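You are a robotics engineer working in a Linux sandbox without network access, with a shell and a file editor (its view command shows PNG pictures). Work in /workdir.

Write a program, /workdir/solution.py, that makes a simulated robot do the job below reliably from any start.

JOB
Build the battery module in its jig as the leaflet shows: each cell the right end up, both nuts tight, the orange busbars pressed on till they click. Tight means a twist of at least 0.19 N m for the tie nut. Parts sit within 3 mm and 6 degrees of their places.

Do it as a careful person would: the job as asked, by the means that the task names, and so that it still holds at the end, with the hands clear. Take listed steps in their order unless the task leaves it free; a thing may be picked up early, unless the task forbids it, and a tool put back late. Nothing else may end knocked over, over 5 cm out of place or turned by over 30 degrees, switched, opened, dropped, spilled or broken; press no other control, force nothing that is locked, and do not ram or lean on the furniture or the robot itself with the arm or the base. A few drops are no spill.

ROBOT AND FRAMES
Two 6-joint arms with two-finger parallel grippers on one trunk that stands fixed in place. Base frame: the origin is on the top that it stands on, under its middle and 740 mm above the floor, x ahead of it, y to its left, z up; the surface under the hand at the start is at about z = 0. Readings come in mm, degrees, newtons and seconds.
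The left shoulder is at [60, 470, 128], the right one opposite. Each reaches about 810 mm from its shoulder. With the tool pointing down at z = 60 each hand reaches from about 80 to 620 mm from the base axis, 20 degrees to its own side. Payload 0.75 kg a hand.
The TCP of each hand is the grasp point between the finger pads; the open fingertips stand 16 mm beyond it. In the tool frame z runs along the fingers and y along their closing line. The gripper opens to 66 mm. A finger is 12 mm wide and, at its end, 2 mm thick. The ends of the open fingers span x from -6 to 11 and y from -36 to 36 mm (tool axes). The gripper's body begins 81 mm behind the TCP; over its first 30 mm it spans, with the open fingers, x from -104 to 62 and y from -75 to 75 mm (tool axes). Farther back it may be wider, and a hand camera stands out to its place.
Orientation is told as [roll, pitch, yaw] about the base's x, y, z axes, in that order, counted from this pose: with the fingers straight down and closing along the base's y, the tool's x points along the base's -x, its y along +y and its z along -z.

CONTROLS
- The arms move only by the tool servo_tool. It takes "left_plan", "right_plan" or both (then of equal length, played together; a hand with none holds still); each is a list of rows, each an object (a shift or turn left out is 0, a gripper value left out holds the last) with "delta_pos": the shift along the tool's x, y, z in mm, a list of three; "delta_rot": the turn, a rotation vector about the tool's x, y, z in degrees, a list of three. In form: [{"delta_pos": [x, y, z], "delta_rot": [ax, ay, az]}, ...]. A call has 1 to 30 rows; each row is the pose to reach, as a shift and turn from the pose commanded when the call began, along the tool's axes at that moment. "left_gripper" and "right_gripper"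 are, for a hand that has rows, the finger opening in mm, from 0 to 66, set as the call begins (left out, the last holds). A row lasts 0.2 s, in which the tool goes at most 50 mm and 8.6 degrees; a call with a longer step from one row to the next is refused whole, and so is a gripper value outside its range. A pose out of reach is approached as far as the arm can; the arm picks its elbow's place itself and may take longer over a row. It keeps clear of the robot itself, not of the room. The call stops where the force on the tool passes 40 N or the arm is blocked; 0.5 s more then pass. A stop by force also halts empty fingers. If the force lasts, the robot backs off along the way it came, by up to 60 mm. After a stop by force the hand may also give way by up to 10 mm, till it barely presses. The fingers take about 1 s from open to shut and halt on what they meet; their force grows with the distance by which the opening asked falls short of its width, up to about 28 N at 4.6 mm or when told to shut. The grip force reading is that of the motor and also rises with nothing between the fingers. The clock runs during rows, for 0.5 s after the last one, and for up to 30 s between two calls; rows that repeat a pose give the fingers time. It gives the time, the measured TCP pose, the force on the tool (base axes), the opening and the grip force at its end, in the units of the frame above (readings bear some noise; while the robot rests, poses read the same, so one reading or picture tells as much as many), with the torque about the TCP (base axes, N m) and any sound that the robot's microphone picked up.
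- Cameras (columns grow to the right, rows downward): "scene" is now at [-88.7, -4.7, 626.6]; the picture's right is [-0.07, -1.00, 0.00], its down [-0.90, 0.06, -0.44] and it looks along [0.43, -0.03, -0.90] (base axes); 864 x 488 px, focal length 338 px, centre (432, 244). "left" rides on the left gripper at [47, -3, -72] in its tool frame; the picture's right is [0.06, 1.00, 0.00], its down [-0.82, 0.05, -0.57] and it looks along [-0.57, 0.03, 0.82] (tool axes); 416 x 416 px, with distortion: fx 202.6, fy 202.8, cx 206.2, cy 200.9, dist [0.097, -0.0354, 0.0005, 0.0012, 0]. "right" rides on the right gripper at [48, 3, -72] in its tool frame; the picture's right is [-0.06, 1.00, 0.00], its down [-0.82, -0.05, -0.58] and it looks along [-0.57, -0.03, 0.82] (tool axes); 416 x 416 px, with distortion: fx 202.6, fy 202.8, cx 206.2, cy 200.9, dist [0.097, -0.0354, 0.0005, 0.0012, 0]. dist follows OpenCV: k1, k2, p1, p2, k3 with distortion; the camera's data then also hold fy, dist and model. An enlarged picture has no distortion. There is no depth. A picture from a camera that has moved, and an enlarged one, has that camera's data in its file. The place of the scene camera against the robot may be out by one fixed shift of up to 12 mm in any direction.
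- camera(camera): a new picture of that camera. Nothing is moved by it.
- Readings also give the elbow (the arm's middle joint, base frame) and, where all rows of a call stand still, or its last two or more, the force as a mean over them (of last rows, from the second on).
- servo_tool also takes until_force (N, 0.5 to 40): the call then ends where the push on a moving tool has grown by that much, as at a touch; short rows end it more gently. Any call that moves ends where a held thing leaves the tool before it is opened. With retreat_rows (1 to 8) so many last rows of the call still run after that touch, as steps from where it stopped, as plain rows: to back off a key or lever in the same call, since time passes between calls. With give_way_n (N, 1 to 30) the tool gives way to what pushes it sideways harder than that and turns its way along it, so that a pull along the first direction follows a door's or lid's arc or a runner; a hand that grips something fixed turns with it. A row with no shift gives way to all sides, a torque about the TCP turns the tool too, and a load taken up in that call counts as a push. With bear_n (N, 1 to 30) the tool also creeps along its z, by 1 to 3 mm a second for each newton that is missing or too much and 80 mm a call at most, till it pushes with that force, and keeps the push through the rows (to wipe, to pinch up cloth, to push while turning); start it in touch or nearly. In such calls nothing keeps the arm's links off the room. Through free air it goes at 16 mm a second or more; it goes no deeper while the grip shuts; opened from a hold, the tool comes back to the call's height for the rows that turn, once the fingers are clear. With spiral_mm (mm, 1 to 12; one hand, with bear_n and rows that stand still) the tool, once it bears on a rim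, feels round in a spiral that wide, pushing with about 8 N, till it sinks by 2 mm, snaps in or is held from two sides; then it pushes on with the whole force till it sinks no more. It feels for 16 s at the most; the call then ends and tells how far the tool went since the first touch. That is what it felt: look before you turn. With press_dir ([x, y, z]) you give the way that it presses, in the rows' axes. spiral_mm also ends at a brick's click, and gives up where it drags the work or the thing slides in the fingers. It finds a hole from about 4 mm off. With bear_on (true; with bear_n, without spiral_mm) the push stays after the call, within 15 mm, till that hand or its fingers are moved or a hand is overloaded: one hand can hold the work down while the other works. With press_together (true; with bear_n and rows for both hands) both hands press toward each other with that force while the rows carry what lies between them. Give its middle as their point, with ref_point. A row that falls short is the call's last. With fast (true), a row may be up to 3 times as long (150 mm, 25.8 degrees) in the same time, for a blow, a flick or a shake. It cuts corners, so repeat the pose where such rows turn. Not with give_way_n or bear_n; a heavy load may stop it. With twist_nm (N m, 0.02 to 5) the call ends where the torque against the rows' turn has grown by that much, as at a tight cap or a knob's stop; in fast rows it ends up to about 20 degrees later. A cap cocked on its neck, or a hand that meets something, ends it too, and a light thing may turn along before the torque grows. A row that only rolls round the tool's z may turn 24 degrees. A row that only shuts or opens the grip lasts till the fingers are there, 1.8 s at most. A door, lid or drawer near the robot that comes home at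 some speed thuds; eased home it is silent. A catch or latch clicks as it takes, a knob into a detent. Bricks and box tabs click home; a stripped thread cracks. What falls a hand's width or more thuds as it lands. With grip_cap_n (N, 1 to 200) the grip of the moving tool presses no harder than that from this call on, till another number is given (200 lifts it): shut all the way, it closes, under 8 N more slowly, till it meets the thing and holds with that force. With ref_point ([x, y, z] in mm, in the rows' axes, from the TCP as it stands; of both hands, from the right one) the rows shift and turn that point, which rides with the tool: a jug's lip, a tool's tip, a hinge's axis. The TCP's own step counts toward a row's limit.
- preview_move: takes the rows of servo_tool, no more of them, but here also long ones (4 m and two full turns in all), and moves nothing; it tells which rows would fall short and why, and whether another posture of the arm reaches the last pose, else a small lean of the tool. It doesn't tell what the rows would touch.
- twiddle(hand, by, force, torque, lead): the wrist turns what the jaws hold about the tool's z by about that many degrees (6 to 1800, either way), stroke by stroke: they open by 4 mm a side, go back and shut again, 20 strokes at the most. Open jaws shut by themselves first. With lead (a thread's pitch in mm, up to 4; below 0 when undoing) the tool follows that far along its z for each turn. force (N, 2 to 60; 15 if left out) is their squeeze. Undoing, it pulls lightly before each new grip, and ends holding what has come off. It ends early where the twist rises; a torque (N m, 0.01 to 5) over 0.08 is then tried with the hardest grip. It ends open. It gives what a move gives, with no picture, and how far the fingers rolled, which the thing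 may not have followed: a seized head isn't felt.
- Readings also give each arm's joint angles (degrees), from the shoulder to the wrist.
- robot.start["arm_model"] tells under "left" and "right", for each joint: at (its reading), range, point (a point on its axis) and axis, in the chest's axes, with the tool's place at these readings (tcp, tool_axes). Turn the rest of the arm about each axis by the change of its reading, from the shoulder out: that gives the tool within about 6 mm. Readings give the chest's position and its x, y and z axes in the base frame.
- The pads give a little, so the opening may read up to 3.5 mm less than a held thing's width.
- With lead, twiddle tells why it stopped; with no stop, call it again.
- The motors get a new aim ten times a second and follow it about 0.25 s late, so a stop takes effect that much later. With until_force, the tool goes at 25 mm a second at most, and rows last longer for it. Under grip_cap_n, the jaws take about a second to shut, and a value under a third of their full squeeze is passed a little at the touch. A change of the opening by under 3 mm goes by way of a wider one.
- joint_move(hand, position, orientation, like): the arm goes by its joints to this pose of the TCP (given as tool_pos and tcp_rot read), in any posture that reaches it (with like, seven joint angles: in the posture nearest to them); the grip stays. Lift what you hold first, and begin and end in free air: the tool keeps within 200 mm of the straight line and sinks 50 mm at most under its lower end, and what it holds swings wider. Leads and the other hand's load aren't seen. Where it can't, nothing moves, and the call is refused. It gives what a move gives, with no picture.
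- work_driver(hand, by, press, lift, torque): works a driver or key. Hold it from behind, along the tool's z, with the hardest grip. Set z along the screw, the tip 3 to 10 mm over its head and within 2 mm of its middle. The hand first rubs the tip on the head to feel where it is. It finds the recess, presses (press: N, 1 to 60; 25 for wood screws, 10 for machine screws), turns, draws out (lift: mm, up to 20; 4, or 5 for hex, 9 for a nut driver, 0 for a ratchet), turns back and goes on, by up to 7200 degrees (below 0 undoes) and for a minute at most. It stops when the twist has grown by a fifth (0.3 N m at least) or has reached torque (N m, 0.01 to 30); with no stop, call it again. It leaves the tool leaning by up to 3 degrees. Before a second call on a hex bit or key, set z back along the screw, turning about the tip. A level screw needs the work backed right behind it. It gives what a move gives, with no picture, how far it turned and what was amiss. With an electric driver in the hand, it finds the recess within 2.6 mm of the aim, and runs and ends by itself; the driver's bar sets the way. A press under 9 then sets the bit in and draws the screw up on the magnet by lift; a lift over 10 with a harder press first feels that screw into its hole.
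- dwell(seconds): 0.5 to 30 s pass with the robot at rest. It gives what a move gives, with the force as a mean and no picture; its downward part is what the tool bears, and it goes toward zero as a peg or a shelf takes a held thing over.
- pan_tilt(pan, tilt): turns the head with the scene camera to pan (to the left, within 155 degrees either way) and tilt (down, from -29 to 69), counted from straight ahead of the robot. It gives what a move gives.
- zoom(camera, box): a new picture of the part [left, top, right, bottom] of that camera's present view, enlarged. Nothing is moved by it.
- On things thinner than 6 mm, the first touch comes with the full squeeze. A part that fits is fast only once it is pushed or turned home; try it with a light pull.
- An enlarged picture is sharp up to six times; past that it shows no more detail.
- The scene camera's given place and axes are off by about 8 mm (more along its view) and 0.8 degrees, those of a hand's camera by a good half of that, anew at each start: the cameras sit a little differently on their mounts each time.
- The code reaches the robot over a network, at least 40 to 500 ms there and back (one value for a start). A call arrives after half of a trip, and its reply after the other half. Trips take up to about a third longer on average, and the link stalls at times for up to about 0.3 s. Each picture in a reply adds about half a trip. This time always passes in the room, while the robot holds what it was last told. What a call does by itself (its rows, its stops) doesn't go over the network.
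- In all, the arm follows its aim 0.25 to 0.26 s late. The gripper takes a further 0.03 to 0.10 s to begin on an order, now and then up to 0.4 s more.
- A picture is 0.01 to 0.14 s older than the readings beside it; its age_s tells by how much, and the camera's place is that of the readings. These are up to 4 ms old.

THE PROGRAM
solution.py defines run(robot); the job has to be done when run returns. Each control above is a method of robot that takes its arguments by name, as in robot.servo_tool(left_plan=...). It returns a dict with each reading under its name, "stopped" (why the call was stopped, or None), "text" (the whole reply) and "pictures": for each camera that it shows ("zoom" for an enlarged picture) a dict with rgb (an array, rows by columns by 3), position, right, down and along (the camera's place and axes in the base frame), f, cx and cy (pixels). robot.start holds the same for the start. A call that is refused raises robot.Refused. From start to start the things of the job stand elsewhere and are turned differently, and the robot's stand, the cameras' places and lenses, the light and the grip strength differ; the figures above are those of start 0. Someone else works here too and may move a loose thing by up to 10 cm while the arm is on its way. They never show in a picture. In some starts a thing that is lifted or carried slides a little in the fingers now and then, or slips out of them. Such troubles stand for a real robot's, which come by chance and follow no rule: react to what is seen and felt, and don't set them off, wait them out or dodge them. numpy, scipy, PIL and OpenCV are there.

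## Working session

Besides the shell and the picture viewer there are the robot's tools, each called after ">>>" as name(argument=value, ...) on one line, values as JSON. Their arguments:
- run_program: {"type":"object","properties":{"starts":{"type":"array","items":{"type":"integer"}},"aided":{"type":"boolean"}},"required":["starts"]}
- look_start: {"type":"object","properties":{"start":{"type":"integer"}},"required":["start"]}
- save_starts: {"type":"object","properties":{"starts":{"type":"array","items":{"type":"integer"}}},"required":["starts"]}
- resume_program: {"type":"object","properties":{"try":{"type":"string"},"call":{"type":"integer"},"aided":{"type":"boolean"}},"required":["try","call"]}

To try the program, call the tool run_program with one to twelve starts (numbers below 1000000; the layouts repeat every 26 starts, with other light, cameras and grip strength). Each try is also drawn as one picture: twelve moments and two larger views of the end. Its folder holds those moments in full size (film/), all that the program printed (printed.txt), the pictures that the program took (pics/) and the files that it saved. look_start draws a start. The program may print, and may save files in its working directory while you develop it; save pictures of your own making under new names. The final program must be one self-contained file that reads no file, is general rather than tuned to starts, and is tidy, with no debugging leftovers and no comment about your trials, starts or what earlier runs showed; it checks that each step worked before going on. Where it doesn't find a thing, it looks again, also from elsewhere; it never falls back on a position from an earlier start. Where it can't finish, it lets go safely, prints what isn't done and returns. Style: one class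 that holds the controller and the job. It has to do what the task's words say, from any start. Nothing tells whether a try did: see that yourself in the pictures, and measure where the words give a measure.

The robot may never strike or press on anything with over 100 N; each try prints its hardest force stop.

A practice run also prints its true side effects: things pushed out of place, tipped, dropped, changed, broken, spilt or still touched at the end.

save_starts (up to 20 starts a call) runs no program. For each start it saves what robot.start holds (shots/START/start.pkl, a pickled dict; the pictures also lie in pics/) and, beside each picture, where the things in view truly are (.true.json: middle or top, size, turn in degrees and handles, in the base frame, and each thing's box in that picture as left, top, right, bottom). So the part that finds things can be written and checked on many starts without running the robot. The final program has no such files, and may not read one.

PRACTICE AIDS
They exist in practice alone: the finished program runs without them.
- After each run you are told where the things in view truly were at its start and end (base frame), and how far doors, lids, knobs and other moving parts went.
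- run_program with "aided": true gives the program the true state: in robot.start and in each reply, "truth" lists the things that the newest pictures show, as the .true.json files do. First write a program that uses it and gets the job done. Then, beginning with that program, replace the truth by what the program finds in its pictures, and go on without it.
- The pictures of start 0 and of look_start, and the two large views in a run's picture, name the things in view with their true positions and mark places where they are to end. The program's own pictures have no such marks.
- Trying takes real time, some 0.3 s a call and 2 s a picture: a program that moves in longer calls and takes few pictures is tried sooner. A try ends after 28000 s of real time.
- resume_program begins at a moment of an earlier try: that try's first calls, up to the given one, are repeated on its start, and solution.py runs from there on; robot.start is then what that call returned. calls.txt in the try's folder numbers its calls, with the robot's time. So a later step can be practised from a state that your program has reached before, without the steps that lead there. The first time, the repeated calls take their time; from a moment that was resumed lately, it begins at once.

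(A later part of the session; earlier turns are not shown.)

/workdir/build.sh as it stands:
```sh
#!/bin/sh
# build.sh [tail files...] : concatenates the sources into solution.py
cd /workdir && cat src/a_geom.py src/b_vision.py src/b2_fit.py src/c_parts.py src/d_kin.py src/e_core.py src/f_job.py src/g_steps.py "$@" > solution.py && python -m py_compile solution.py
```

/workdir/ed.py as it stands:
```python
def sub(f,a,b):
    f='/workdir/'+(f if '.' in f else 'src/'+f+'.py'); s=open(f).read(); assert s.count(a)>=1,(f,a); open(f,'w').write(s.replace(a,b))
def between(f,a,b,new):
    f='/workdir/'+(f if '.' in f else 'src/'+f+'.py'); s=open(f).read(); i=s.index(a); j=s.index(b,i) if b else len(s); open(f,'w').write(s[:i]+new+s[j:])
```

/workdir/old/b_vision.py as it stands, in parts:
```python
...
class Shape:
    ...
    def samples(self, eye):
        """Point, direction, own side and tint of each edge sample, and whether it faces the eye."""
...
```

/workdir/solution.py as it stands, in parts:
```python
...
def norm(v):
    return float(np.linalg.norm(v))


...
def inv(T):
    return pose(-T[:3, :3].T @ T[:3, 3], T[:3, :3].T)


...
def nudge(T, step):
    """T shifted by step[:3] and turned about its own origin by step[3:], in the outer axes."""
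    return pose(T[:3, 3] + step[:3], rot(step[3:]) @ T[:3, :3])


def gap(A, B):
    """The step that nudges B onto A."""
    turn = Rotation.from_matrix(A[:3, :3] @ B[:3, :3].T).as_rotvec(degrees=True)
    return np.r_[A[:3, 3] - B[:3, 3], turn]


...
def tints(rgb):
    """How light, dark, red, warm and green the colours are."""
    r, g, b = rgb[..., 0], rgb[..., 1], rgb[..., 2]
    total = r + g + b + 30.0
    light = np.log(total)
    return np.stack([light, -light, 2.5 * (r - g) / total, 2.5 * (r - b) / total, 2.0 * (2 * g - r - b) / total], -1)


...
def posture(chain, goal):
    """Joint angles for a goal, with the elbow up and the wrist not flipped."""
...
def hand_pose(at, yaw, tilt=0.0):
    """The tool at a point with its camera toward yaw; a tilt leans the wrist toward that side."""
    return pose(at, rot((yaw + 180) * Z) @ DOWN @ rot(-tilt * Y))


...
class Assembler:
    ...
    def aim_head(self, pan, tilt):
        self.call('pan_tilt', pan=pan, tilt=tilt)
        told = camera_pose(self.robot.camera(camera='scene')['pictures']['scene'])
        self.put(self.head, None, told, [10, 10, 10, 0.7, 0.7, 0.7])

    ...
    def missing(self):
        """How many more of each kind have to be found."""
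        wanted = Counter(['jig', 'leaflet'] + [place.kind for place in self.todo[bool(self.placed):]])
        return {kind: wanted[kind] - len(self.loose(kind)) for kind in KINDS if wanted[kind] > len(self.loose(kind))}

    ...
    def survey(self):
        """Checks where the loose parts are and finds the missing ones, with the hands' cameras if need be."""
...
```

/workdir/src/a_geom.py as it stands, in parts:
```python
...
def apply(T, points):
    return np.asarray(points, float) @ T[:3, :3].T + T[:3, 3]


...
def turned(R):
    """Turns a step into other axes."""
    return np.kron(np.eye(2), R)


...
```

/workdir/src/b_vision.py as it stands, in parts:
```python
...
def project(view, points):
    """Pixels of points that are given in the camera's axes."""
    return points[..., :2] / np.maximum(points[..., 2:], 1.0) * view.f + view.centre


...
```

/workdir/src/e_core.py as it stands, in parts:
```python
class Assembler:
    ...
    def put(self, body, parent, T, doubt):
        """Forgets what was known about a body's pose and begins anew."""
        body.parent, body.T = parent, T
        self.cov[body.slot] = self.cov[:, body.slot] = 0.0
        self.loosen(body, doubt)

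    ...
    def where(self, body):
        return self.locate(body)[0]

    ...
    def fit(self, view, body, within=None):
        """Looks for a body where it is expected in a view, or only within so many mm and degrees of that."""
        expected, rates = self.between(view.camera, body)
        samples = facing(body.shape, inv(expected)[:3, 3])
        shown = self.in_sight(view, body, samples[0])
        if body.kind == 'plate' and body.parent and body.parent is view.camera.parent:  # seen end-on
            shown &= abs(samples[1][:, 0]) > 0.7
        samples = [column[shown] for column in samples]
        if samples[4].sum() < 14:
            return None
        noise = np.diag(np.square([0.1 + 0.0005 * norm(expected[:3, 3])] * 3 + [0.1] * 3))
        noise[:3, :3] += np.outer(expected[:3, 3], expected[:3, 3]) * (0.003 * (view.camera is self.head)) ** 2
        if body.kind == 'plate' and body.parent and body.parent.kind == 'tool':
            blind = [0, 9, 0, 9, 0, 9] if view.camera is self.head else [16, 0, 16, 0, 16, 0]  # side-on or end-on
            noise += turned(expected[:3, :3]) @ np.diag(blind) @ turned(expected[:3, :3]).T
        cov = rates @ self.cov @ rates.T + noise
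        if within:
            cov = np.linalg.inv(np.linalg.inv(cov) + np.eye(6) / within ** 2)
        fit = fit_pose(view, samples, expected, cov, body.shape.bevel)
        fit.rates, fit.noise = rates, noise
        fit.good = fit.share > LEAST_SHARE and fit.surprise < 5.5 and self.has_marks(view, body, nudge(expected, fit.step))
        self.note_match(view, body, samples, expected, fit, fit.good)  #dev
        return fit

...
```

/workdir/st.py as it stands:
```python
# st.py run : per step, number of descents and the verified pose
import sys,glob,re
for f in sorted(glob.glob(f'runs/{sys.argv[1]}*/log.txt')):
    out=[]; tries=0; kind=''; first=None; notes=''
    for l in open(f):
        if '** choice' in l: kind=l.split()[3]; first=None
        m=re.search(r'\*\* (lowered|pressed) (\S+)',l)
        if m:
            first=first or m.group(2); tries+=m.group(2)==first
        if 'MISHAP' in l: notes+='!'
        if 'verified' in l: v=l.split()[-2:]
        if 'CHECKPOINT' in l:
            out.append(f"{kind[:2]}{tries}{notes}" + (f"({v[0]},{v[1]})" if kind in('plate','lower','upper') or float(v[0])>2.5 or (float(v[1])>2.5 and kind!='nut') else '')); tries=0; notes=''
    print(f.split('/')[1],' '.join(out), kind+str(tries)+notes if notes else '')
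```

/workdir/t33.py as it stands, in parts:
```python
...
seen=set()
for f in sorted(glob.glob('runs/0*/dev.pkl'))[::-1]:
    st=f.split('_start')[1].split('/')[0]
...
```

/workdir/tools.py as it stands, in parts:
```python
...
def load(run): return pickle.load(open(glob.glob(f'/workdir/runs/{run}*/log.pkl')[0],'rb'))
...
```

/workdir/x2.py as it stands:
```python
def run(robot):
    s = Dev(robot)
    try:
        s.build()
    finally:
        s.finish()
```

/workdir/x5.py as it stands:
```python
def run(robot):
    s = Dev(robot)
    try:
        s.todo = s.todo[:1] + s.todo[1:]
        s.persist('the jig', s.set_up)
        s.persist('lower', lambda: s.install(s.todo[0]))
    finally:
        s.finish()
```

```bash
cd /workdir; python - <<'E'
from ed import *
sub('src/e_core.py',"""        noise[:3, :3] += np.outer(expected[:3, 3], expected[:3, 3]) * (0.003 * (view.camera is self.head)) ** 2
""","""        depth = np.outer(expected[:3, 3], expected[:3, 3])
        noise[:3, :3] += depth * (0.003 * (view.camera is self.head)) ** 2
""")
sub('src/e_core.py',"""            cov = np.linalg.inv(np.linalg.inv(cov) + np.eye(6) / within ** 2)""","""            cov = np.linalg.inv(np.linalg.inv(cov) + (np.eye(6) - np.pad(depth / depth.trace(), (0, 3))) / within ** 2)""")
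sub('src/e_core.py','''or only within so many mm and degrees of that."""''','''or only within so many mm (across the view) and degrees."""''')
E
./build.sh devtail.py x5.py
cat > t34.py <<'E'
# offline replay of the first survey
import pickle,glob,sys,json,io,numpy as np,cv2
import solution as S
from solution import *
class Rep(Assembler):
    def __init__(s,start,views,shift):
        s.vs=views; s.out=[]; s.shift=shift
        super().__init__(Record(start=start))
    def note(s,*a): pass
    def note_match(s,view,body,samples,expected,fit,good): s.last=fit
    def note_find(s,kind,grade,T,gs): s.out.append((kind,grade))
    def park(s,but=None): pass
    def look_from_above(s,*a): s.looked=True
    def picture(s,camera,points=None):
        v=s.vs.pop(0) if len(s.vs)>1 else s.vs[0]
        rgb=cv2.imdecode(v['im'],1)[:,:,::-1].astype(np.float32)
        return Record(rgb=rgb,tints=tints(rgb),size=np.array(rgb.shape[1::-1]),f=v['f'],centre=v['centre'],camera=camera)
def one(f,shift):
    st=int(f.split('_start')[1].split('/')[0]); d=pickle.load(open(f,'rb'))
    vs=[v for v in d['views'] if v['cam']=='scene' and v['n']<=17][:10]
    if len(vs)<9: return
    start=pickle.load(open(f'shots/{st%26}/start.pkl','rb')); s=Rep(start,vs,shift); s.looked=False
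    for a in s.arms: a.q=posture(a.chain,hand_pose((330,440*a.side,230),180))
    told=vs[0]['told']; s.put(s.head,None,nudge(told,shift),[10,10,10,.7,.7,.7]); s.survey()
    tr=json.load(open(f'shots/{st%26}/pics/000_scene.true.json'))['things']; C=np.array([t['centre'][:2] for t in tr])
    errs=np.array([ (C-p.T[:2,3])[np.linalg.norm(C-p.T[:2,3],axis=1).argmin()] for p in s.parts if p.kind not in('jig','leaflet')]); m=np.median(errs,0)
    print(st,'missing',s.missing(),'head',gap(s.head.T,told).round(1),'grades',{k:round(min(g for kk,g in s.out if kk==k),2) for k,_ in s.out},'worst',np.sort(np.linalg.norm(errs-m,axis=1))[-2:].round(0),flush=True)
seen=set(); fs=[]
for f in sorted(glob.glob('runs/0*/dev.pkl'))[::-1]:
    st=f.split('_start')[1].split('/')[0]
    if st not in seen and open(f.replace('dev.pkl','calls.txt')).read().count('pan_tilt') and '[15] found jig' in open(f.replace('dev.pkl','log.txt')).read(): seen.add(st); fs.append(f)
k=int(sys.argv[1]); sc=float(sys.argv[2]); rng=np.random.default_rng(k)
for f in fs[k::2]: one(f,sc*rng.normal(size=6)*[6,6,6,.4,.4,.4])
E
python t34.py 0 0 > /tmp/a & python t34.py 1 0 > /tmp/b; wait; cat /tmp/a /tmp/b | cut -c1-250
```

```text
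9 missing {} head [-0.7 -0.9 -6.3 -0.3  0.4 -0.2] grades {'jig': np.float64(1.83), 'leaflet': np.float64(2.0), 'lower': np.float64(1.59), 'upper': np.float64(1.97), 'plus': np.float64(1.78), 'minus': np.float64(1.55), 'plate': np.float64(1.86), 'busb
34 missing {} head [-2.  -0.7  3.3 -0.4 -0.2 -0. ] grades {'jig': np.float64(1.95), 'leaflet': np.float64(2.0), 'lower': np.float64(1.37), 'upper': np.float64(1.98), 'plus': np.float64(1.79), 'minus': np.float64(1.41), 'plate': np.float64(1.94), 'bus
6 missing {} head [-2.5 -1.6 -3.4  0.1  0.6 -0.2] grades {'jig': np.float64(1.75), 'leaflet': np.float64(2.0), 'lower': np.float64(1.6), 'upper': np.float64(1.87), 'plus': np.float64(1.79), 'minus': np.float64(1.36), 'plate': np.float64(1.91), 'busba
1 missing {} head [-5.4 -2.   6.8 -0.1 -0.2 -0.1] grades {'jig': np.float64(1.94), 'leaflet': np.float64(1.96), 'lower': np.float64(1.59), 'upper': np.float64(1.88), 'plus': np.float64(1.77), 'minus': np.float64(1.5), 'plate': np.float64(1.91), 'busb
5 missing {} head [-0.3  0.4  9.1 -0.5  0.6 -0.2] grades {'jig': np.float64(1.93), 'leaflet': np.float64(1.98), 'lower': np.float64(1.53), 'upper': np.float64(1.95), 'plus': np.float64(1.8), 'minus': np.float64(1.58), 'plate': np.float64(1.9), 'busba
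11 missing {} head [-0.8 -1.3  3.5  0.3 -0.  -0.3] grades {'jig': np.float64(1.92), 'leaflet': np.float64(2.0), 'lower': np.float64(1.53), 'upper': np.float64(1.91), 'plus': np.float64(1.8), 'minus': np.float64(1.49), 'plate': np.float64(1.84), 'busb
8 missing {} head [  1.3  -0.6 -10.1   0.1   1.4  -0. ] grades {'jig': np.float64(1.57), 'leaflet': np.float64(2.0), 'lower': np.float64(1.28), 'upper': np.float64(1.92), 'plus': np.float64(1.78), 'minus': np.float64(1.56), 'plate': np.float64(1.93),
2 missing {} head [-0.6  1.3  7.2 -0.2  1.  -0.5] grades {'jig': np.float64(1.88), 'leaflet': np.float64(1.96), 'lower': np.float64(1.49), 'upper': np.float64(1.93), 'plus': np.float64(1.83), 'minus': np.float64(1.68), 'plate': np.float64(1.88), 'bus
3 missing {} head [-2.4 -1.3  2.5 -0.5 -0.  -0.1] grades {'jig': np.float64(1.98), 'leaflet': np.float64(1.87), 'lower': np.float64(1.53), 'upper': np.float64(1.91), 'plus': np.float64(1.69), 'minus': np.float64(1.34), 'plate': np.float64(1.81), 'bus
7 missing {} head [-3.7 -4.   9.   0.1  0.2  0. ] grades {'jig': np.float64(1.93), 'leaflet': np.float64(2.0), 'lower': np.float64(1.6), 'upper': np.float64(1.9), 'plus': np.float64(1.78), 'minus': np.float64(1.54), 'plate': np.float64(1.81), 'busbar
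4 missing {} head [-2.2 -0.5 -4.7 -0.3 -0.6 -0.1] grades {'jig': np.float64(1.92), 'leaflet': np.float64(1.92), 'lower': np.float64(1.5), 'upper': np.float64(1.96), 'plus': np.float64(1.81), 'minus': np.float64(1.54), 'plate': np.float64(1.92), 'busb
0 missing {} head [-1.5 -1.6  7.   0.5  0.5 -0.2] grades {'jig': np.float64(1.96), 'leaflet': np.float64(1.92), 'lower': np.float64(1.53), 'upper': np.float64(1.94), 'plus': np.float64(1.78), 'minus': np.float64(1.62), 'plate': np.float64(1.83), 'bus
```

```bash
cd /workdir; sed -i "s/{k:round(min(g for kk,g in s.out if kk==k),2) for k,_ in s.out}/' '.join(f'{k[:2]}{min(g for kk,g in s.out if kk==k):.2f}' for k in dict(s.out))/; s/rng=np.random.default_rng(k)/rng=np.random.default_rng(k+int(sys.argv[3]))/; s/print(st,'missing'/print(st,shift.round(1),'missing'/" t34.py; (for i in 0 10; do python t34.py 0 1.5 $i; done > /tmp/a) & (for i in 0 10; do python t34.py 1 1.5 $i; done > /tmp/b); wait; cat /tmp/a /tmp/b | cut -c1-220
```

```text
9 [ 1.1 -1.2  5.8  0.1 -0.3  0.2] missing {} head [ 1.2 -1.7 -7.  -0.4  0.3  0. ] grades ji1.74 le1.96 lo1.59 up1.96 pl1.79 mi1.55 pl1.92 bu1.89 nu1.78 worst [162. 176.]
34 [11.7  8.5 -6.3 -0.8 -0.4  0. ] missing {} head [ 9.9  6.4  2.9 -0.4 -0.3 -0. ] grades ji1.84 le2.00 lo1.47 up1.97 pl1.79 mi1.42 pl1.92 bu1.84 nu1.78 worst [164. 176.]
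6 [-20.9  -2.  -11.2  -0.4  -0.3  -0.2] missing {} head [-24.   -4.3  -3.6   0.    0.5  -0.4] grades ji1.90 le2.00 lo1.61 up1.90 pl1.79 mi1.37 pl1.91 bu1.84 nu1.79 worst [114. 176.]
1 [ 3.7  9.4 -1.2  0.8 -0.4  0.2] missing {} head [-1.   8.3  6.7 -0.  -0.3  0.1] grades ji1.94 le2.00 lo1.54 up1.84 pl1.77 mi1.48 pl1.89 bu1.82 nu1.82 worst [168. 211.]
5 [ 8.1  0.8 -6.7 -0.6 -0.3  0.1] missing {} head [ 7.6  0.9  8.8 -0.5  0.6 -0.1] grades ji1.77 le2.00 lo1.52 up1.96 pl1.80 mi1.58 pl1.91 bu1.84 nu1.80 worst [159. 163.]
11 [-9.1 -1.9 -1.4  0.3  0.1  0.2] missing {} head [-10.4  -1.3   3.9   0.3   0.   -0.2] grades ji1.93 le1.96 lo1.52 up1.96 pl1.81 mi1.50 pl1.81 bu1.90 nu1.66 worst [151. 165.]
9 [-9.9 -6.5 -7.   0.2 -0.1  0.1] missing {} head [-10.8  -7.8  -6.5  -0.3   0.4  -0.1] grades ji1.91 le1.95 lo1.59 up1.97 pl1.80 mi1.52 pl1.91 bu1.88 nu1.79 worst [163. 174.]
34 [ 7.6  7.7  4.3 -0.3 -0.5 -0.5] missing {} head [ 6.7  6.4  3.2 -0.4 -0.2 -0.6] grades ji1.95 le1.99 lo1.38 up2.00 pl1.79 mi1.44 pl1.93 bu1.87 nu1.74 worst [161. 177.]
6 [-3.1 -0.5 -8.8 -0.7  0.2 -1.1] missing {} head [-6.2 -3.6 -3.7  0.   0.6 -1.3] grades ji1.83 le1.96 lo1.57 up1.96 pl1.79 mi1.43 pl1.90 bu1.85 nu1.77 worst [126. 168.]
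1 [-1.6  3.8 -8.9 -0.7 -0.5  0.4] missing {} head [-6.9  0.4  6.7 -0.1 -0.3  0.3] grades ji1.66 le1.98 lo1.57 up1.85 pl1.78 mi1.52 pl1.92 bu1.80 nu1.82 worst [169. 213.]
5 [ -1.2 -16.8  -3.8   0.6   0.6   0.4] missing {} head [ -2.9 -14.6   9.3  -0.5   0.6   0.3] grades ji1.74 le2.00 lo1.53 up1.91 pl1.80 mi1.51 pl1.90 bu1.84 nu1.80 worst [161. 163.]
11 [ -2.1 -16.6   1.5  -0.1   0.    0.9] missing {} head [ -3.1 -16.2   4.1   0.3   0.    0.5] grades ji1.95 le1.97 lo1.56 up2.00 pl1.80 mi1.50 pl1.88 bu1.92 nu1.67 worst [154. 163.]
8 [ 3.1  7.4  3.  -0.8  0.5  0.3] missing {} head [ 3.5  4.6 -9.5  0.1  1.4  0.2] grades ji1.54 le2.00 lo1.30 up1.89 pl1.78 mi1.54 pl1.91 bu1.80 nu1.72 worst [168. 175.]
2 [-4.8  5.2  3.3  0.2  0.   0.3] missing {} head [-4.8  6.5  7.1 -0.2  1.  -0. ] grades ji1.85 le2.00 lo1.48 up1.96 pl1.83 mi1.67 pl1.91 bu1.75 nu1.69 worst [159. 214.]
3 [-6.6 -1.5 -4.3  0.4  0.  -0.2] missing {} head [-9.9 -3.3  2.6 -0.5 -0.1 -0.3] grades ji1.85 le1.85 lo1.53 up1.95 pl1.70 mi1.27 pl1.78 bu1.84 nu1.69 worst [164. 214.]
7 [-7.  -2.3  0.1 -0.2  0.8  0.6] missing {} head [-12.6  -6.3   9.3   0.1   0.2   0.6] grades ji1.74 le1.98 lo1.59 up1.98 pl1.78 mi1.52 pl1.82 bu1.83 nu1.76 worst [201. 207.]
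4 [-24.4 -17.   -1.6  -0.3   0.1   0.1] missing {} head [-27.3 -17.8  -4.8  -0.3  -0.6   0. ] grades ji1.90 le1.94 lo1.51 up1.95 pl1.81 mi1.55 pl1.92 bu1.87 nu1.78 worst [126. 184.]
0 [ 19.1 -10.   -3.4   1.2   0.4   0.4] missing {} head [16.6 -9.9  7.7  0.5  0.5  0.2] grades ji1.78 le2.00 lo1.52 up1.91 pl1.78 mi1.60 pl1.90 bu1.89 nu1.80 worst [187. 226.]
8 [ 0.3 12.2 11.  -0.3 -0.2 -0.3] missing {} head [ 2.5 11.5 -9.9  0.1  1.4 -0.3] grades ji1.50 le2.00 lo1.27 up1.97 pl1.78 mi1.56 pl1.94 bu1.83 nu1.76 worst [165. 176.]
2 [ 5.1 -0.5  6.7 -1.1  0.9 -0.1] missing {} head [ 4.4 -1.4  7.5 -0.2  1.1 -0.4] grades ji1.81 le2.00 lo1.47 up1.94 pl1.83 mi1.67 pl1.90 bu1.73 nu1.71 worst [159. 211.]
3 [ 6.1 -1.2 -3.4  0.3  0.5 -0.1] missing {} head [ 2.3 -3.6  3.  -0.5 -0.1 -0.2] grades ji1.88 le1.85 lo1.54 up1.95 pl1.78 mi1.29 pl1.77 bu1.85 nu1.81 worst [164. 214.]
7 [-1.4  6.2 -7.8 -0.9  0.2 -0.4] missing {} head [-6.8  1.3  9.1  0.1  0.2 -0.4] grades ji1.70 le2.00 lo1.57 up1.86 pl1.78 mi1.55 pl1.86 bu1.82 nu1.80 worst [191. 200.]
4 [-17.3  -7.3  -4.2  -0.7  -0.9   0. ] missing {} head [-18.5  -8.8  -5.3  -0.3  -0.6  -0.1] grades ji1.88 le1.96 lo1.48 up1.96 pl1.81 mi1.55 pl1.92 bu1.84 nu1.76 worst [126. 184.]
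0 [ 8.1 -2.1 -6.7  0.2  0.4 -0.2] missing {} head [ 5.1 -3.6  7.   0.5  0.5 -0.3] grades ji1.72 le1.99 lo1.51 up1.96 pl1.78 mi1.61 pl1.87 bu1.87 nu1.80 worst [183. 222.]
```

```bash
cd /workdir; ls runs/040_start8/v | head -12 | tr '\n' ' '; python - <<'E'
import pickle,cv2,numpy as np
d=pickle.load(open('/workdir/runs/040_start8/dev.pkl','rb')); V={v['n']:v for v in d['views']}
ims=[cv2.imdecode(V[n]['im'],1) for n in (11,7)]
cv2.imwrite('/workdir/pics/m.png',np.vstack([cv2.resize(i,None,fx=1.4,fy=1.4,interpolation=cv2.INTER_CUBIC) for i in ims]))
E
```

```text
0007.jpg 0008.jpg 0009.jpg 0010.jpg 0011.jpg 0012.jpg 0013.jpg 0014.jpg 0015.jpg 0016.jpg 0019.jpg 0024.jpg 
```

View /workdir/pics/m.png

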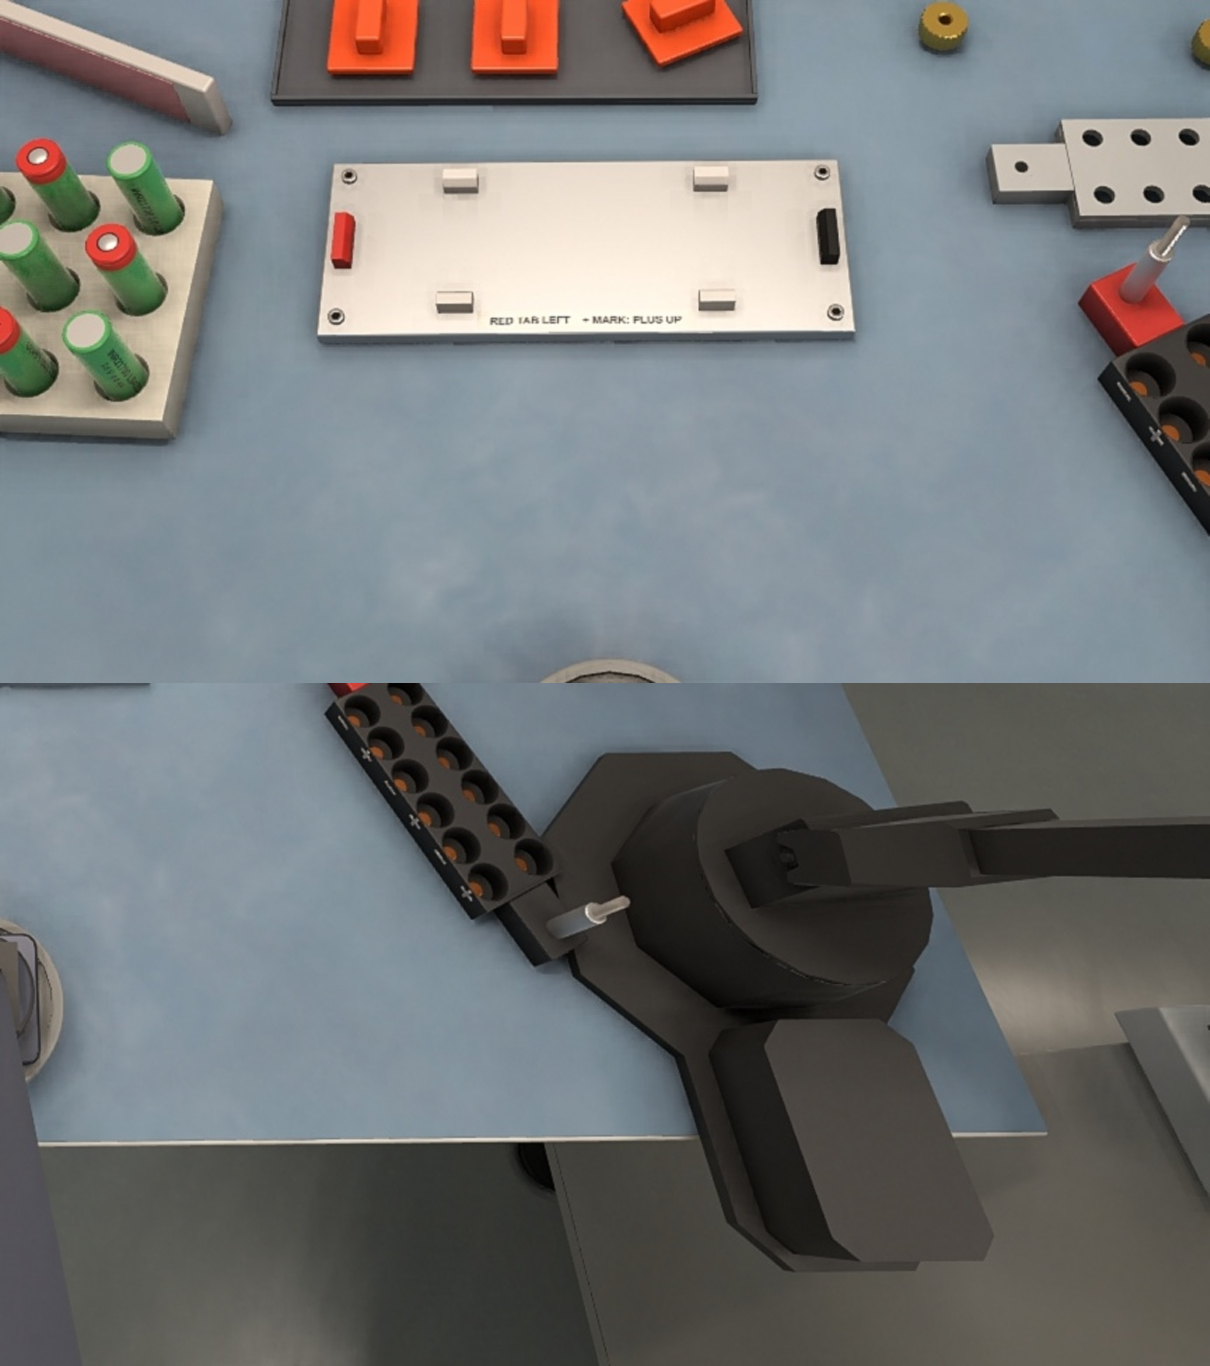

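```bash
cd /workdir; cat > t35.py <<'E'
import sys; sys.argv=['x','0','0','0']
src=open('t34.py').read().split("seen=set(); fs=[]")[0]
src=src.replace("s.last=fit","""
        if body.kind in ('jig','lower') and good:
            print(body.kind,round(fit.share,2),round(fit.surprise,1),(turned(s.where(view.camera)[:3,:3])@fit.step).round(1))
            im=cv2.resize(np.clip(view.rgb[:,:,::-1],0,255).astype(np.uint8),None,fx=3,fy=3,interpolation=cv2.INTER_CUBIC); U=(project(view,apply(nudge(expected,fit.step),samples[0]))+.5)*3-.5
            for u in U: cv2.circle(im,tuple(int(a*16) for a in u),16,(0,255,255),-1,cv2.LINE_AA,4)
            lo=np.maximum(U.min(0)-30,0).astype(int); hi=(U.max(0)+30).astype(int); cv2.imwrite(f'pics/f_{body.kind}.png',im[lo[1]:hi[1],lo[0]:hi[0]])""")
exec(src); one('runs/040_start8/dev.pkl',np.zeros(6))
E
python t35.py
```

```text
jig 0.98 2.9 [-12.1  -5.5  21.4  -0.   -1.4   0.6]
jig 0.98 2.8 [-12.1   4.5  21.4  -0.   -1.4   0.6]
jig 0.98 2.9 [-12.1  -5.5  21.4  -0.   -1.4   0.6]
lower 0.8 1.1 [-0.9  3.6  2.6 -0.1  0.  -0.8]
lower 0.8 1.1 [-0.9  3.6  2.6 -0.1  0.  -0.8]
8 [0. 0. 0. 0. 0. 0.] missing {} head [  1.3  -0.6 -10.1   0.1   1.4  -0. ] grades ji1.57 le2.00 lo1.28 up1.92 pl1.78 mi1.56 pl1.93 bu1.80 nu1.73 worst [167. 175.]
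```

View /workdir/pics/f_jig.png

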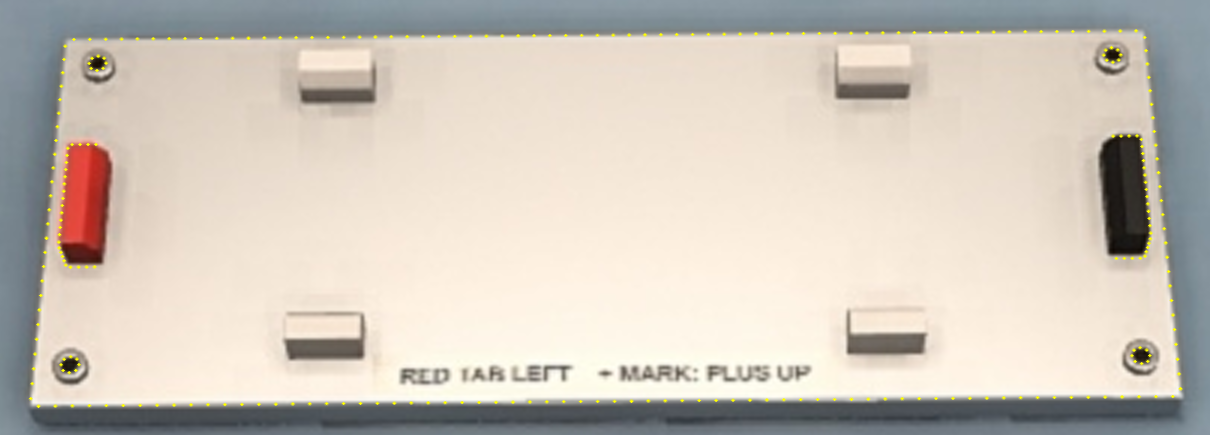

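```bash
cd /workdir; ./build.sh devtail.py x2.py
```

```text
(no output)
```

>>> run_program(starts=[52,53,54,62,63,64,60,56])

```text
start 52: the program ran to its end; ended at 1406 s after 985 calls; force stops 0; side effects: none; picture: runs/041_start52/film.png
truly, at the start (base frame, mm): lower cell holder middle [97.0, -242.0, 47.0], turned -122.0 degrees; cooling plate middle [425.0, 291.0, 21.0], turned 95.0 degrees; upper cell holder middle [307.0, -385.0, 7.0], turned -107.0 degrees; module cell middle [252.0, 269.0, 39.0], turned -98.0 degrees; module cell middle [212.0, 319.0, 39.0], turned -51.0 degrees; module cell middle [200.0, 231.0, 39.0], turned -4.0 degrees; module cell middle [303.0, 306.0, 39.0], turned 43.0 degrees; module cell middle [285.0, 175.0, 39.0], turned 90.0 degrees; module cell middle [194.0, 188.0, 39.0], turned 137.0 degrees; module cell middle [240.0, 182.0, 39.0], turned -176.0 degrees; module cell middle [206.0, 275.0, 39.0], turned -129.0 degrees; module cell middle [246.0, 225.0, 39.0], turned -82.0 degrees; module cell middle [297.0, 263.0, 39.0], turned -35.0 degrees; module cell middle [257.0, 312.0, 39.0], turned 12.0 degrees; module cell middle [291.0, 219.0, 39.0], turned 59.0 degrees; insulated busbar middle [389.0, 51.0, 17.0], turned -81.0 degrees
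truly, at the end (base frame, mm): lower cell holder middle [272.0, -40.0, 57.0], turned -90.0 degrees; cooling plate middle [272.0, -40.0, 53.0], turned 90.0 degrees; upper cell holder middle [272.0, -41.0, 82.0], turned 90.0 degrees; module cell middle [254.0, 24.0, 49.0], turned 13.0 degrees; module cell middle [254.0, -54.0, 49.0], turned 168.0 degrees; module cell middle [254.0, -2.0, 49.0], turned 111.0 degrees; module cell middle [254.0, -80.0, 49.0], turned 60.0 degrees; module cell middle [254.0, -106.0, 49.0], turned 95.0 degrees; module cell middle [254.0, -28.0, 49.0], turned -32.0 degrees; insulated busbar middle [272.0, 11.0, 97.0], turned -90.0 degrees; insulated busbar middle [272.0, -41.0, 97.0], turned -90.0 degrees; insulated busbar middle [272.0, -93.0, 97.0], turned -91.0 degrees; tie nut middle [273.0, 66.0, 97.0], turned -50.0 degrees; tie nut middle [272.0, -146.0, 97.0], turned 66.0 degrees; graded cell tray middle [249.0, 247.0, 12.0], turned -98.0 degrees
Trouble with the lower holder: the right arm did not get where it was sent.
Trouble with the upper holder: it catches on its way in.
The module is built.
calls 985 t=1405.7 real=1487 cpu=77

start 53: the program ran to its end; ended at 1262 s after 799 calls; force stops 0; side effects: none; picture: runs/041_start53/film.png
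truly, at the start (base frame, mm): lower cell holder middle [86.0, -235.0, 47.0], turned -106.0 degrees; cooling plate middle [115.0, 138.0, 21.0], turned -82.0 degrees; upper cell holder middle [308.0, -268.0, 7.0], turned 109.0 degrees; module cell middle [397.0, 362.0, 39.0], turned -77.0 degrees; module cell middle [342.0, 395.0, 39.0], turned -30.0 degrees; module cell middle [362.0, 309.0, 39.0], turned 17.0 degrees; module cell middle [431.0, 415.0, 39.0], turned 64.0 degrees; module cell middle [461.0, 287.0, 39.0], turned 111.0 degrees; module cell middle [371.0, 266.0, 39.0], turned 158.0 degrees; module cell middle [416.0, 276.0, 39.0], turned -155.0 degrees; module cell middle [352.0, 352.0, 39.0], turned -108.0 degrees; module cell middle [406.0, 319.0, 39.0], turned -61.0 degrees; module cell middle [441.0, 372.0, 39.0], turned -14.0 degrees; module cell middle [387.0, 405.0, 39.0], turned 33.0 degrees; module cell middle [451.0, 329.0, 39.0], turned 80.0 degrees; insulated busbar middle [408.0, 143.0, 17.0], turned -91.0 degrees
truly, at the end (base frame, mm): lower cell holder middle [272.0, 60.0, 57.0], turned -90.0 degrees; cooling plate middle [272.0, 60.0, 53.0], turned -90.0 degrees; upper cell holder middle [272.0, 60.0, 82.0], turned 89.0 degrees; module cell middle [290.0, 73.0, 49.0], turned -146.0 degrees; module cell middle [254.0, 125.0, 49.0], turned 20.0 degrees; module cell middle [290.0, -5.0, 49.0], turned -32.0 degrees; module cell middle [290.0, 99.0, 49.0], turned -28.0 degrees; module cell middle [254.0, 21.0, 49.0], turned 108.0 degrees; module cell middle [254.0, -5.0, 49.0], turned 135.0 degrees; module cell middle [254.0, 47.0, 49.0], turned -120.0 degrees; module cell middle [254.0, 73.0, 49.0], turned -131.0 degrees; module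 cell middle [291.0, 125.0, 49.0], turned -83.0 degrees; module cell middle [254.0, 99.0, 49.0], turned -17.0 degrees; module cell middle [290.0, 47.0, 49.0], turned 10.0 degrees; insulated busbar middle [273.0, 112.0, 97.0], turned -91.0 degrees; insulated busbar middle [272.0, 60.0, 97.0], turned -90.0 degrees
Trouble with a busbar: it is not where it was seen.
The module is built.
calls 799 t=1262.0 real=1214 cpu=62

start 54: the program ran to its end; ended at 1689 s after 899 calls; force stops 0; side effects: none; picture: runs/041_start54/film.png
truly, at the start (base frame, mm): lower cell holder middle [61.0, -183.0, 47.0], turned 109.0 degrees; cooling plate middle [346.0, 263.0, 21.0], turned 74.0 degrees; upper cell holder middle [319.0, -435.0, 7.0], turned 4.0 degrees; module cell middle [103.0, 253.0, 39.0], turned -80.0 degrees; module cell middle [50.0, 288.0, 39.0], turned -33.0 degrees; module cell middle [65.0, 201.0, 39.0], turned 14.0 degrees; module cell middle [140.0, 304.0, 39.0], turned 61.0 degrees; module cell middle [163.0, 174.0, 39.0], turned 108.0 degrees; module cell middle [73.0, 158.0, 39.0], turned 155.0 degrees; module cell middle [118.0, 166.0, 39.0], turned -158.0 degrees; module cell middle [57.0, 245.0, 39.0], turned -111.0 degrees; module cell middle [110.0, 210.0, 39.0], turned -64.0 degrees; module cell middle [148.0, 261.0, 39.0], turned -17.0 degrees; module cell middle [95.0, 296.0, 39.0], turned 30.0 degrees; module cell middle [156.0, 218.0, 39.0], turned 77.0 degrees; insulated busbar middle [400.0, 44.0, 17.0], turned -92.0 degrees
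truly, at the end (base frame, mm): lower cell holder middle [222.0, -40.0, 57.0], turned -90.0 degrees; cooling plate middle [222.0, -40.0, 53.0], turned 90.0 degrees; upper cell holder middle [222.0, -40.0, 82.0], turned 90.0 degrees; module cell middle [205.0, 25.0, 49.0], turned 111.0 degrees; module cell middle [204.0, -53.0, 49.0], turned 167.0 degrees; module cell middle [205.0, -2.0, 49.0], turned -126.0 degrees; module cell middle [204.0, -80.0, 49.0], turned 17.0 degrees; module cell middle [204.0, -106.0, 49.0], turned -88.0 degrees; module cell middle [204.0, -28.0, 49.0], turned 81.0 degrees; insulated busbar middle [223.0, 12.0, 97.0], turned -90.0 degrees; insulated busbar middle [222.0, -40.0, 97.0], turned -90.0 degrees; insulated busbar middle [222.0, -92.0, 97.0], turned -90.0 degrees; tie nut middle [222.0, -146.0, 97.0], turned -91.0 degrees; tie nut middle [223.0, 66.0, 97.0], turned 29.0 degrees; graded cell tray middle [106.0, 231.0, 12.0], turned -80.0 degrees
The module is built.
calls 899 t=1688.7 real=1582 cpu=72

start 62: the program ran to its end; ended at 973 s after 582 calls; force stops 0; side effects: none; picture: runs/041_start62/film.png
truly, at the start (base frame, mm): lower cell holder middle [196.0, -313.0, 47.0], turned 87.0 degrees; cooling plate middle [343.0, 449.0, 21.0], turned 21.0 degrees; upper cell holder middle [301.0, -304.0, 7.0], turned -91.0 degrees; module cell middle [368.0, 288.0, 39.0], turned -71.0 degrees; module cell middle [311.0, 315.0, 39.0], turned -24.0 degrees; module cell middle [339.0, 232.0, 39.0], turned 23.0 degrees; module cell middle [398.0, 344.0, 39.0], turned 70.0 degrees; module cell middle [440.0, 219.0, 39.0], turned 117.0 degrees; module cell middle [353.0, 190.0, 39.0], turned 164.0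 degrees; module cell middle [397.0, 205.0, 39.0], turned -149.0 degrees; module cell middle [325.0, 273.0, 39.0], turned -102.0 degrees; module cell middle [383.0, 246.0, 39.0], turned -55.0 degrees; module cell middle [412.0, 303.0, 39.0], turned -8.0 degrees; module cell middle [354.0, 330.0, 39.0], turned 39.0 degrees; module cell middle [426.0, 261.0, 39.0], turned 86.0 degrees; insulated busbar middle [399.0, 90.0, 17.0], turned -90.0 degrees
truly, at the end (base frame, mm): lower cell holder middle [272.0, 10.0, 57.0], turned -90.0 degrees; cooling plate middle [272.0, 9.0, 53.0], turned 90.0 degrees; upper cell holder middle [272.0, 10.0, 82.0], turned -90.0 degrees; module cell middle [291.0, 23.0, 49.0], turned -121.0 degrees; module cell middle [255.0, 75.0, 49.0], turned 53.0 degrees; module cell middle [290.0, -55.0, 49.0], turned -29.0 degrees; module cell middle [291.0, 49.0, 49.0], turned -1.0 degrees; module cell middle [290.0, -29.0, 49.0], turned 68.0 degrees; module cell middle [255.0, -29.0, 49.0], turned 115.0 degrees; module cell middle [255.0, -55.0, 49.0], turned 161.0 degrees; module cell middle [255.0, -3.0, 49.0], turned -112.0 degrees; module cell middle [255.0, 23.0, 49.0], turned -104.0 degrees; module cell middle [291.0, 75.0, 49.0], turned -78.0 degrees; module cell middle [254.0, 49.0, 49.0], turned 28.0 degrees; module cell middle [290.0, -3.0, 49.0], turned 34.0 degrees; insulated busbar middle [399.0, 90.0, 17.0], turned -90.0 degrees
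Trouble with the upper holder: it is not where it was seen.
Trouble with the upper holder: it does not sit in its place.
Trouble with the upper holder: it is not where it was seen.
Trouble with the upper holder: none was found.
Trouble with the upper holder: none was found.
Trouble with the upper holder: none was found.
Not done: the upper holder, a tie nut, a tie nut, a busbar, a busbar, a busbar
calls 582 t=972.5 real=873 cpu=61

start 63: the program ran to its end; ended at 1507 s after 915 calls; force stops 0; side effects: none; picture: runs/041_start63/film.png
truly, at the start (base frame, mm): lower cell holder middle [69.0, -268.0, 47.0], turned 11.0 degrees; cooling plate middle [342.0, 331.0, 21.0], turned 107.0 degrees; upper cell holder middle [285.0, -365.0, 7.0], turned -76.0 degrees; module cell middle [119.0, 250.0, 39.0], turned -121.0 degrees; module cell middle [102.0, 311.0, 39.0], turned -74.0 degrees; module cell middle [57.0, 235.0, 39.0], turned -27.0 degrees; module cell middle [181.0, 264.0, 39.0], turned 20.0 degrees; module cell middle [114.0, 151.0, 39.0], turned 67.0 degrees; module cell middle [35.0, 197.0, 39.0], turned 114.0 degrees; module cell middle [74.0, 174.0, 39.0], turned 161.0 degrees; module cell middle [80.0, 273.0, 39.0], turned -152.0 degrees; module cell middle [97.0, 212.0, 39.0], turned -105.0 degrees; module cell middle [159.0, 226.0, 39.0], turned -58.0 degrees; module cell middle [141.0, 288.0, 39.0], turned -11.0 degrees; module cell middle [136.0, 188.0, 39.0], turned 36.0 degrees; insulated busbar middle [350.0, 101.0, 17.0], turned -81.0 degrees
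truly, at the end (base frame, mm): lower cell holder middle [222.0, -40.0, 57.0], turned -90.0 degrees; cooling plate middle [221.0, -41.0, 53.0], turned 90.0 degrees; upper cell holder middle [222.0, -40.0, 82.0], turned -90.0 degrees; module cell middle [204.0, 25.0, 49.0], turned 69.0 degrees; module cell middle [204.0, -54.0, 49.0], turned -149.0 degrees; module cell middle [203.0, -79.0, 49.0], turned 96.0 degrees; module cell middle [204.0, -27.0, 49.0], turned 45.0 degrees; module cell middle [204.0, -1.0, 49.0], turned 119.0 degrees; module cell middle [203.0, -105.0, 49.0], turned 127.0 degrees; insulated busbar middle [222.0, -92.0, 97.0], turned -90.0 degrees; insulated busbar middle [222.0, 12.0, 97.0], turned -90.0 degrees; insulated busbar middle [222.0, -40.0, 97.0], turned -90.0 degrees; tie nut middle [222.0, -146.0, 97.0], turned -123.0 degrees; tie nut middle [222.0, 66.0, 97.0], turned 75.0 degrees; graded cell tray middle [108.0, 231.0, 12.0], turned -121.0 degrees
Trouble with a tie nut: it is not in the hand.
The module is built.
calls 915 t=1507.0 real=1421 cpu=75

start 64: the program ran to its end; ended at 1220 s after 772 calls; force stops 0; side effects: none; picture: runs/041_start64/film.png
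truly, at the start (base frame, mm): lower cell holder middle [132.0, -282.0, 47.0], turned -56.0 degrees; cooling plate middle [433.0, 279.0, 21.0], turned -30.0 degrees; upper cell holder middle [337.0, -381.0, 7.0], turned -95.0 degrees; module cell middle [204.0, 248.0, 39.0], turned -81.0 degrees; module cell middle [152.0, 284.0, 39.0], turned -34.0 degrees; module cell middle [165.0, 197.0, 39.0], turned 13.0 degrees; module cell middle [243.0, 298.0, 39.0], turned 60.0 degrees; module cell middle [263.0, 168.0, 39.0], turned 107.0 degrees; module cell middle [172.0, 154.0, 39.0], turned 154.0 degrees; module cell middle [217.0, 161.0, 39.0], turned -159.0 degrees; module cell middle [158.0, 241.0, 39.0], turned -112.0 degrees; module cell middle [210.0, 204.0, 39.0], turned -65.0 degrees; module cell middle [249.0, 255.0, 39.0], turned -18.0 degrees; module cell middle [197.0, 291.0, 39.0], turned 29.0 degrees; module cell middle [256.0, 211.0, 39.0], turned 76.0 degrees; insulated busbar middle [431.0, 32.0, 17.0], turned -100.0 degrees
truly, at the end (base frame, mm): lower cell holder middle [272.0, -40.0, 57.0], turned -90.0 degrees; cooling plate middle [272.0, -40.0, 53.0], turned -90.0 degrees; upper cell holder middle [272.0, -40.0, 82.0], turned -90.0 degrees; module cell middle [254.0, 24.0, 49.0], turned 29.0 degrees; module cell middle [254.0, -54.0, 49.0], turned -118.0 degrees; module cell middle [291.0, -2.0, 49.0], turned 170.0 degrees; module cell middle [290.0, -80.0, 49.0], turned 36.0 degrees; module cell middle [254.0, -80.0, 49.0], turned 84.0 degrees; module cell middle [254.0, -106.0, 49.0], turned 131.0 degrees; module cell middle [255.0, -28.0, 49.0], turned 3.0 degrees; module cell middle [290.0, -28.0, 49.0], turned 172.0 degrees;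 module cell middle [254.0, -2.0, 49.0], turned -162.0 degrees; module cell middle [290.0, -106.0, 49.0], turned -34.0 degrees; insulated busbar middle [272.0, -92.0, 97.0], turned -90.0 degrees; insulated busbar middle [273.0, 12.0, 97.0], turned -90.0 degrees; insulated busbar middle [272.0, -40.0, 97.0], turned -90.0 degrees
The module is built.
calls 772 t=1219.8 real=1248 cpu=66

start 60: the program ran to its end; ended at 1288 s after 841 calls; force stops 0; side effects: none; picture: runs/041_start60/film.png
truly, at the start (base frame, mm): lower cell holder middle [138.0, -308.0, 47.0], turned -155.0 degrees; cooling plate middle [392.0, 297.0, 21.0], turned -114.0 degrees; upper cell holder middle [315.0, -328.0, 7.0], turned -90.0 degrees; module cell middle [243.0, 319.0, 39.0], turned -93.0 degrees; module cell middle [199.0, 366.0, 39.0], turned -46.0 degrees; module cell middle [194.0, 278.0, 39.0], turned 1.0 degrees; module cell middle [291.0, 361.0, 39.0], turned 48.0 degrees; module cell middle [284.0, 229.0, 39.0], turned 95.0 degrees; module cell middle [192.0, 234.0, 39.0], turned 142.0 degrees; module cell middle [238.0, 231.0, 39.0], turned -171.0 degrees; module cell middle [197.0, 322.0, 39.0], turned -124.0 degrees; module cell middle [240.0, 275.0, 39.0], turned -77.0 degrees; module cell middle [289.0, 317.0, 39.0], turned -30.0 degrees; module cell middle [245.0, 363.0, 39.0], turned 17.0 degrees; module cell middle [286.0, 273.0, 39.0], turned 64.0 degrees; insulated busbar middle [409.0, 129.0, 17.0], turned -90.0 degrees
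truly, at the end (base frame, mm): lower cell holder middle [272.0, 10.0, 57.0], turned -90.0 degrees; cooling plate middle [273.0, 10.0, 53.0], turned -90.0 degrees; upper cell holder middle [272.0, 10.0, 82.0], turned -90.0 degrees; module cell middle [255.0, 75.0, 49.0], turned 16.0 degrees; module cell middle [291.0, 75.0, 49.0], turned 64.0 degrees; module cell middle [255.0, -2.0, 49.0], turned 105.0 degrees; module cell middle [254.0, 49.0, 49.0], turned 138.0 degrees; module cell middle [254.0, -29.0, 49.0], turned 104.0 degrees; module cell middle [290.0, -29.0, 49.0], turned -88.0 degrees; module cell middle [254.0, -55.0, 49.0], turned -80.0 degrees; module cell middle [290.0, -3.0, 49.0], turned -16.0 degrees; module cell middle [255.0, 23.0, 49.0], turned 31.0 degrees; module cell middle [291.0, 23.0, 49.0], turned 79.0 degrees; module cell middle [291.0, 49.0, 49.0], turned 166.0 degrees; module cell middle [290.0, -55.0, 49.0], turned 134.0 degrees; insulated busbar middle [272.0, -42.0, 97.0], turned -90.0 degrees
Trouble with a plus-up cell: it sits badly in the hand.
The module is built.
calls 841 t=1288.3 real=1228 cpu=77

start 56: the program ran to its end; ended at 1228 s after 806 calls; force stops 0; side effects: none; picture: runs/041_start56/film.png
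truly, at the start (base frame, mm): lower cell holder middle [129.0, -291.0, 47.0], turned -174.0 degrees; cooling plate middle [492.0, 367.0, 21.0], turned -162.0 degrees; upper cell holder middle [314.0, -363.0, 7.0], turned -92.0 degrees; module cell middle [179.0, 228.0, 39.0], turned -119.0 degrees; module cell middle [160.0, 289.0, 39.0], turned -72.0 degrees; module cell middle [118.0, 212.0, 39.0], turned -25.0 degrees; module cell middle [241.0, 244.0, 39.0], turned 22.0 degrees; module cell middle [177.0, 129.0, 39.0], turned 69.0 degrees; module cell middle [96.0, 174.0, 39.0], turned 116.0 degrees; module cell middle [137.0, 151.0, 39.0], turned 163.0 degrees; module cell middle [139.0, 251.0, 39.0], turned -150.0 degrees; module cell middle [158.0, 190.0, 39.0], turned -103.0 degrees; module cell middle [219.0, 206.0, 39.0], turned -56.0 degrees; module cell middle [200.0, 267.0, 39.0], turned -9.0 degrees; module cell middle [198.0, 167.0, 39.0], turned 38.0 degrees; insulated busbar middle [374.0, 144.0, 17.0], turned -77.0 degrees
truly, at the end (base frame, mm): lower cell holder middle [272.0, -40.0, 57.0], turned -90.0 degrees; cooling plate middle [272.0, -41.0, 53.0], turned 90.0 degrees; upper cell holder middle [272.0, -40.0, 82.0], turned -90.0 degrees; module cell middle [254.0, 25.0, 49.0], turned 52.0 degrees; module cell middle [254.0, -53.0, 49.0], turned 166.0 degrees; module cell middle [290.0, -53.0, 49.0], turned -129.0 degrees; module cell middle [254.0, -79.0, 49.0], turned 38.0 degrees; module cell middle [254.0, -27.0, 49.0], turned 147.0 degrees; module cell middle [254.0, -1.0, 49.0], turned 161.0 degrees; module cell middle [254.0, -105.0, 49.0], turned -53.0 degrees; insulated busbar middle [272.0, -92.0, 97.0], turned -90.0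 degrees; insulated busbar middle [272.0, -40.0, 97.0], turned -90.0 degrees; insulated busbar middle [272.0, 12.0, 97.0], turned -90.0 degrees; tie nut middle [272.0, -146.0, 97.0], turned -96.0 degrees; tie nut middle [272.0, 66.0, 97.0], turned -41.0 degrees; graded cell tray middle [169.0, 209.0, 12.0], turned -119.0 degrees
The module is built.
calls 806 t=1228.5 real=1185 cpu=67
```

```bash
cd /workdir; python st.py 041
```

```text
041_start52 lo1!(0.3,0.9) mi1(3.0,-1.1) mi1 mi1 mi1 mi1 mi1 pl1 pl1 pl1 pl1 pl1 pl1 pl1(1.1,0.8) up12!(2.2,2.6) nu1 nu1 bu1 bu1 bu1 
041_start53 lo1(0.4,0.3) mi1 mi1 mi1(3.4,1.6) mi1 mi1 mi1 pl2 pl1 pl1 pl2 pl1 pl2 pl1(0.7,0.3) up2(1.7,2.6) nu1 nu1 bu1 bu1 bu1! 
041_start54 lo1(0.5,0.3) mi1 mi1 mi1 mi1 mi1 mi1(2.7,1.4) pl1 pl1 pl1 pl1 pl1 pl1 pl1(0.9,0.0) up2(0.5,1.2) nu1 nu1 bu4 bu1 bu1 
041_start56 lo1(1.1,0.7) mi1 mi1 mi1 mi1 mi1(4.2,2.3) mi1 pl1 pl1 pl1(3.2,0.2) pl1 pl1 pl1 pl1(2.2,-1.0) up1(0.9,0.8) nu1 nu1 bu1 bu1 bu1 
041_start60 lo1(0.6,0.6) mi1 mi1 mi1 mi1 mi1 mi1 pl1 pl1! pl1 pl1 pl1 pl1 pl1(1.3,-0.5) up1(0.6,0.9) nu1 nu1 bu1 bu1 bu1 
041_start62 lo1(0.3,0.6) mi1 mi1 mi1(3.5,2.9) mi1 mi1 mi1 pl1 pl1 pl1 pl1 pl1 pl1(0.4,2.6) pl1(2.0,1.6) upper2!!!!!!
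041_start63 lo1(0.5,0.4) mi1 mi1 mi1 mi1 mi1 mi1 pl1 pl3 pl1 pl1 pl1 pl1 pl1(1.3,-0.8) up1(0.3,0.4) nu1! nu1 bu1 bu1 bu1 
041_start64 lo1(0.6,0.4) mi1 mi1 mi1 mi1 mi1 mi1 pl1 pl1 pl1 pl1 pl1 pl1 pl1(2.4,0.4) up3(0.4,0.7) nu1 nu1 bu1 bu1 bu1 
```

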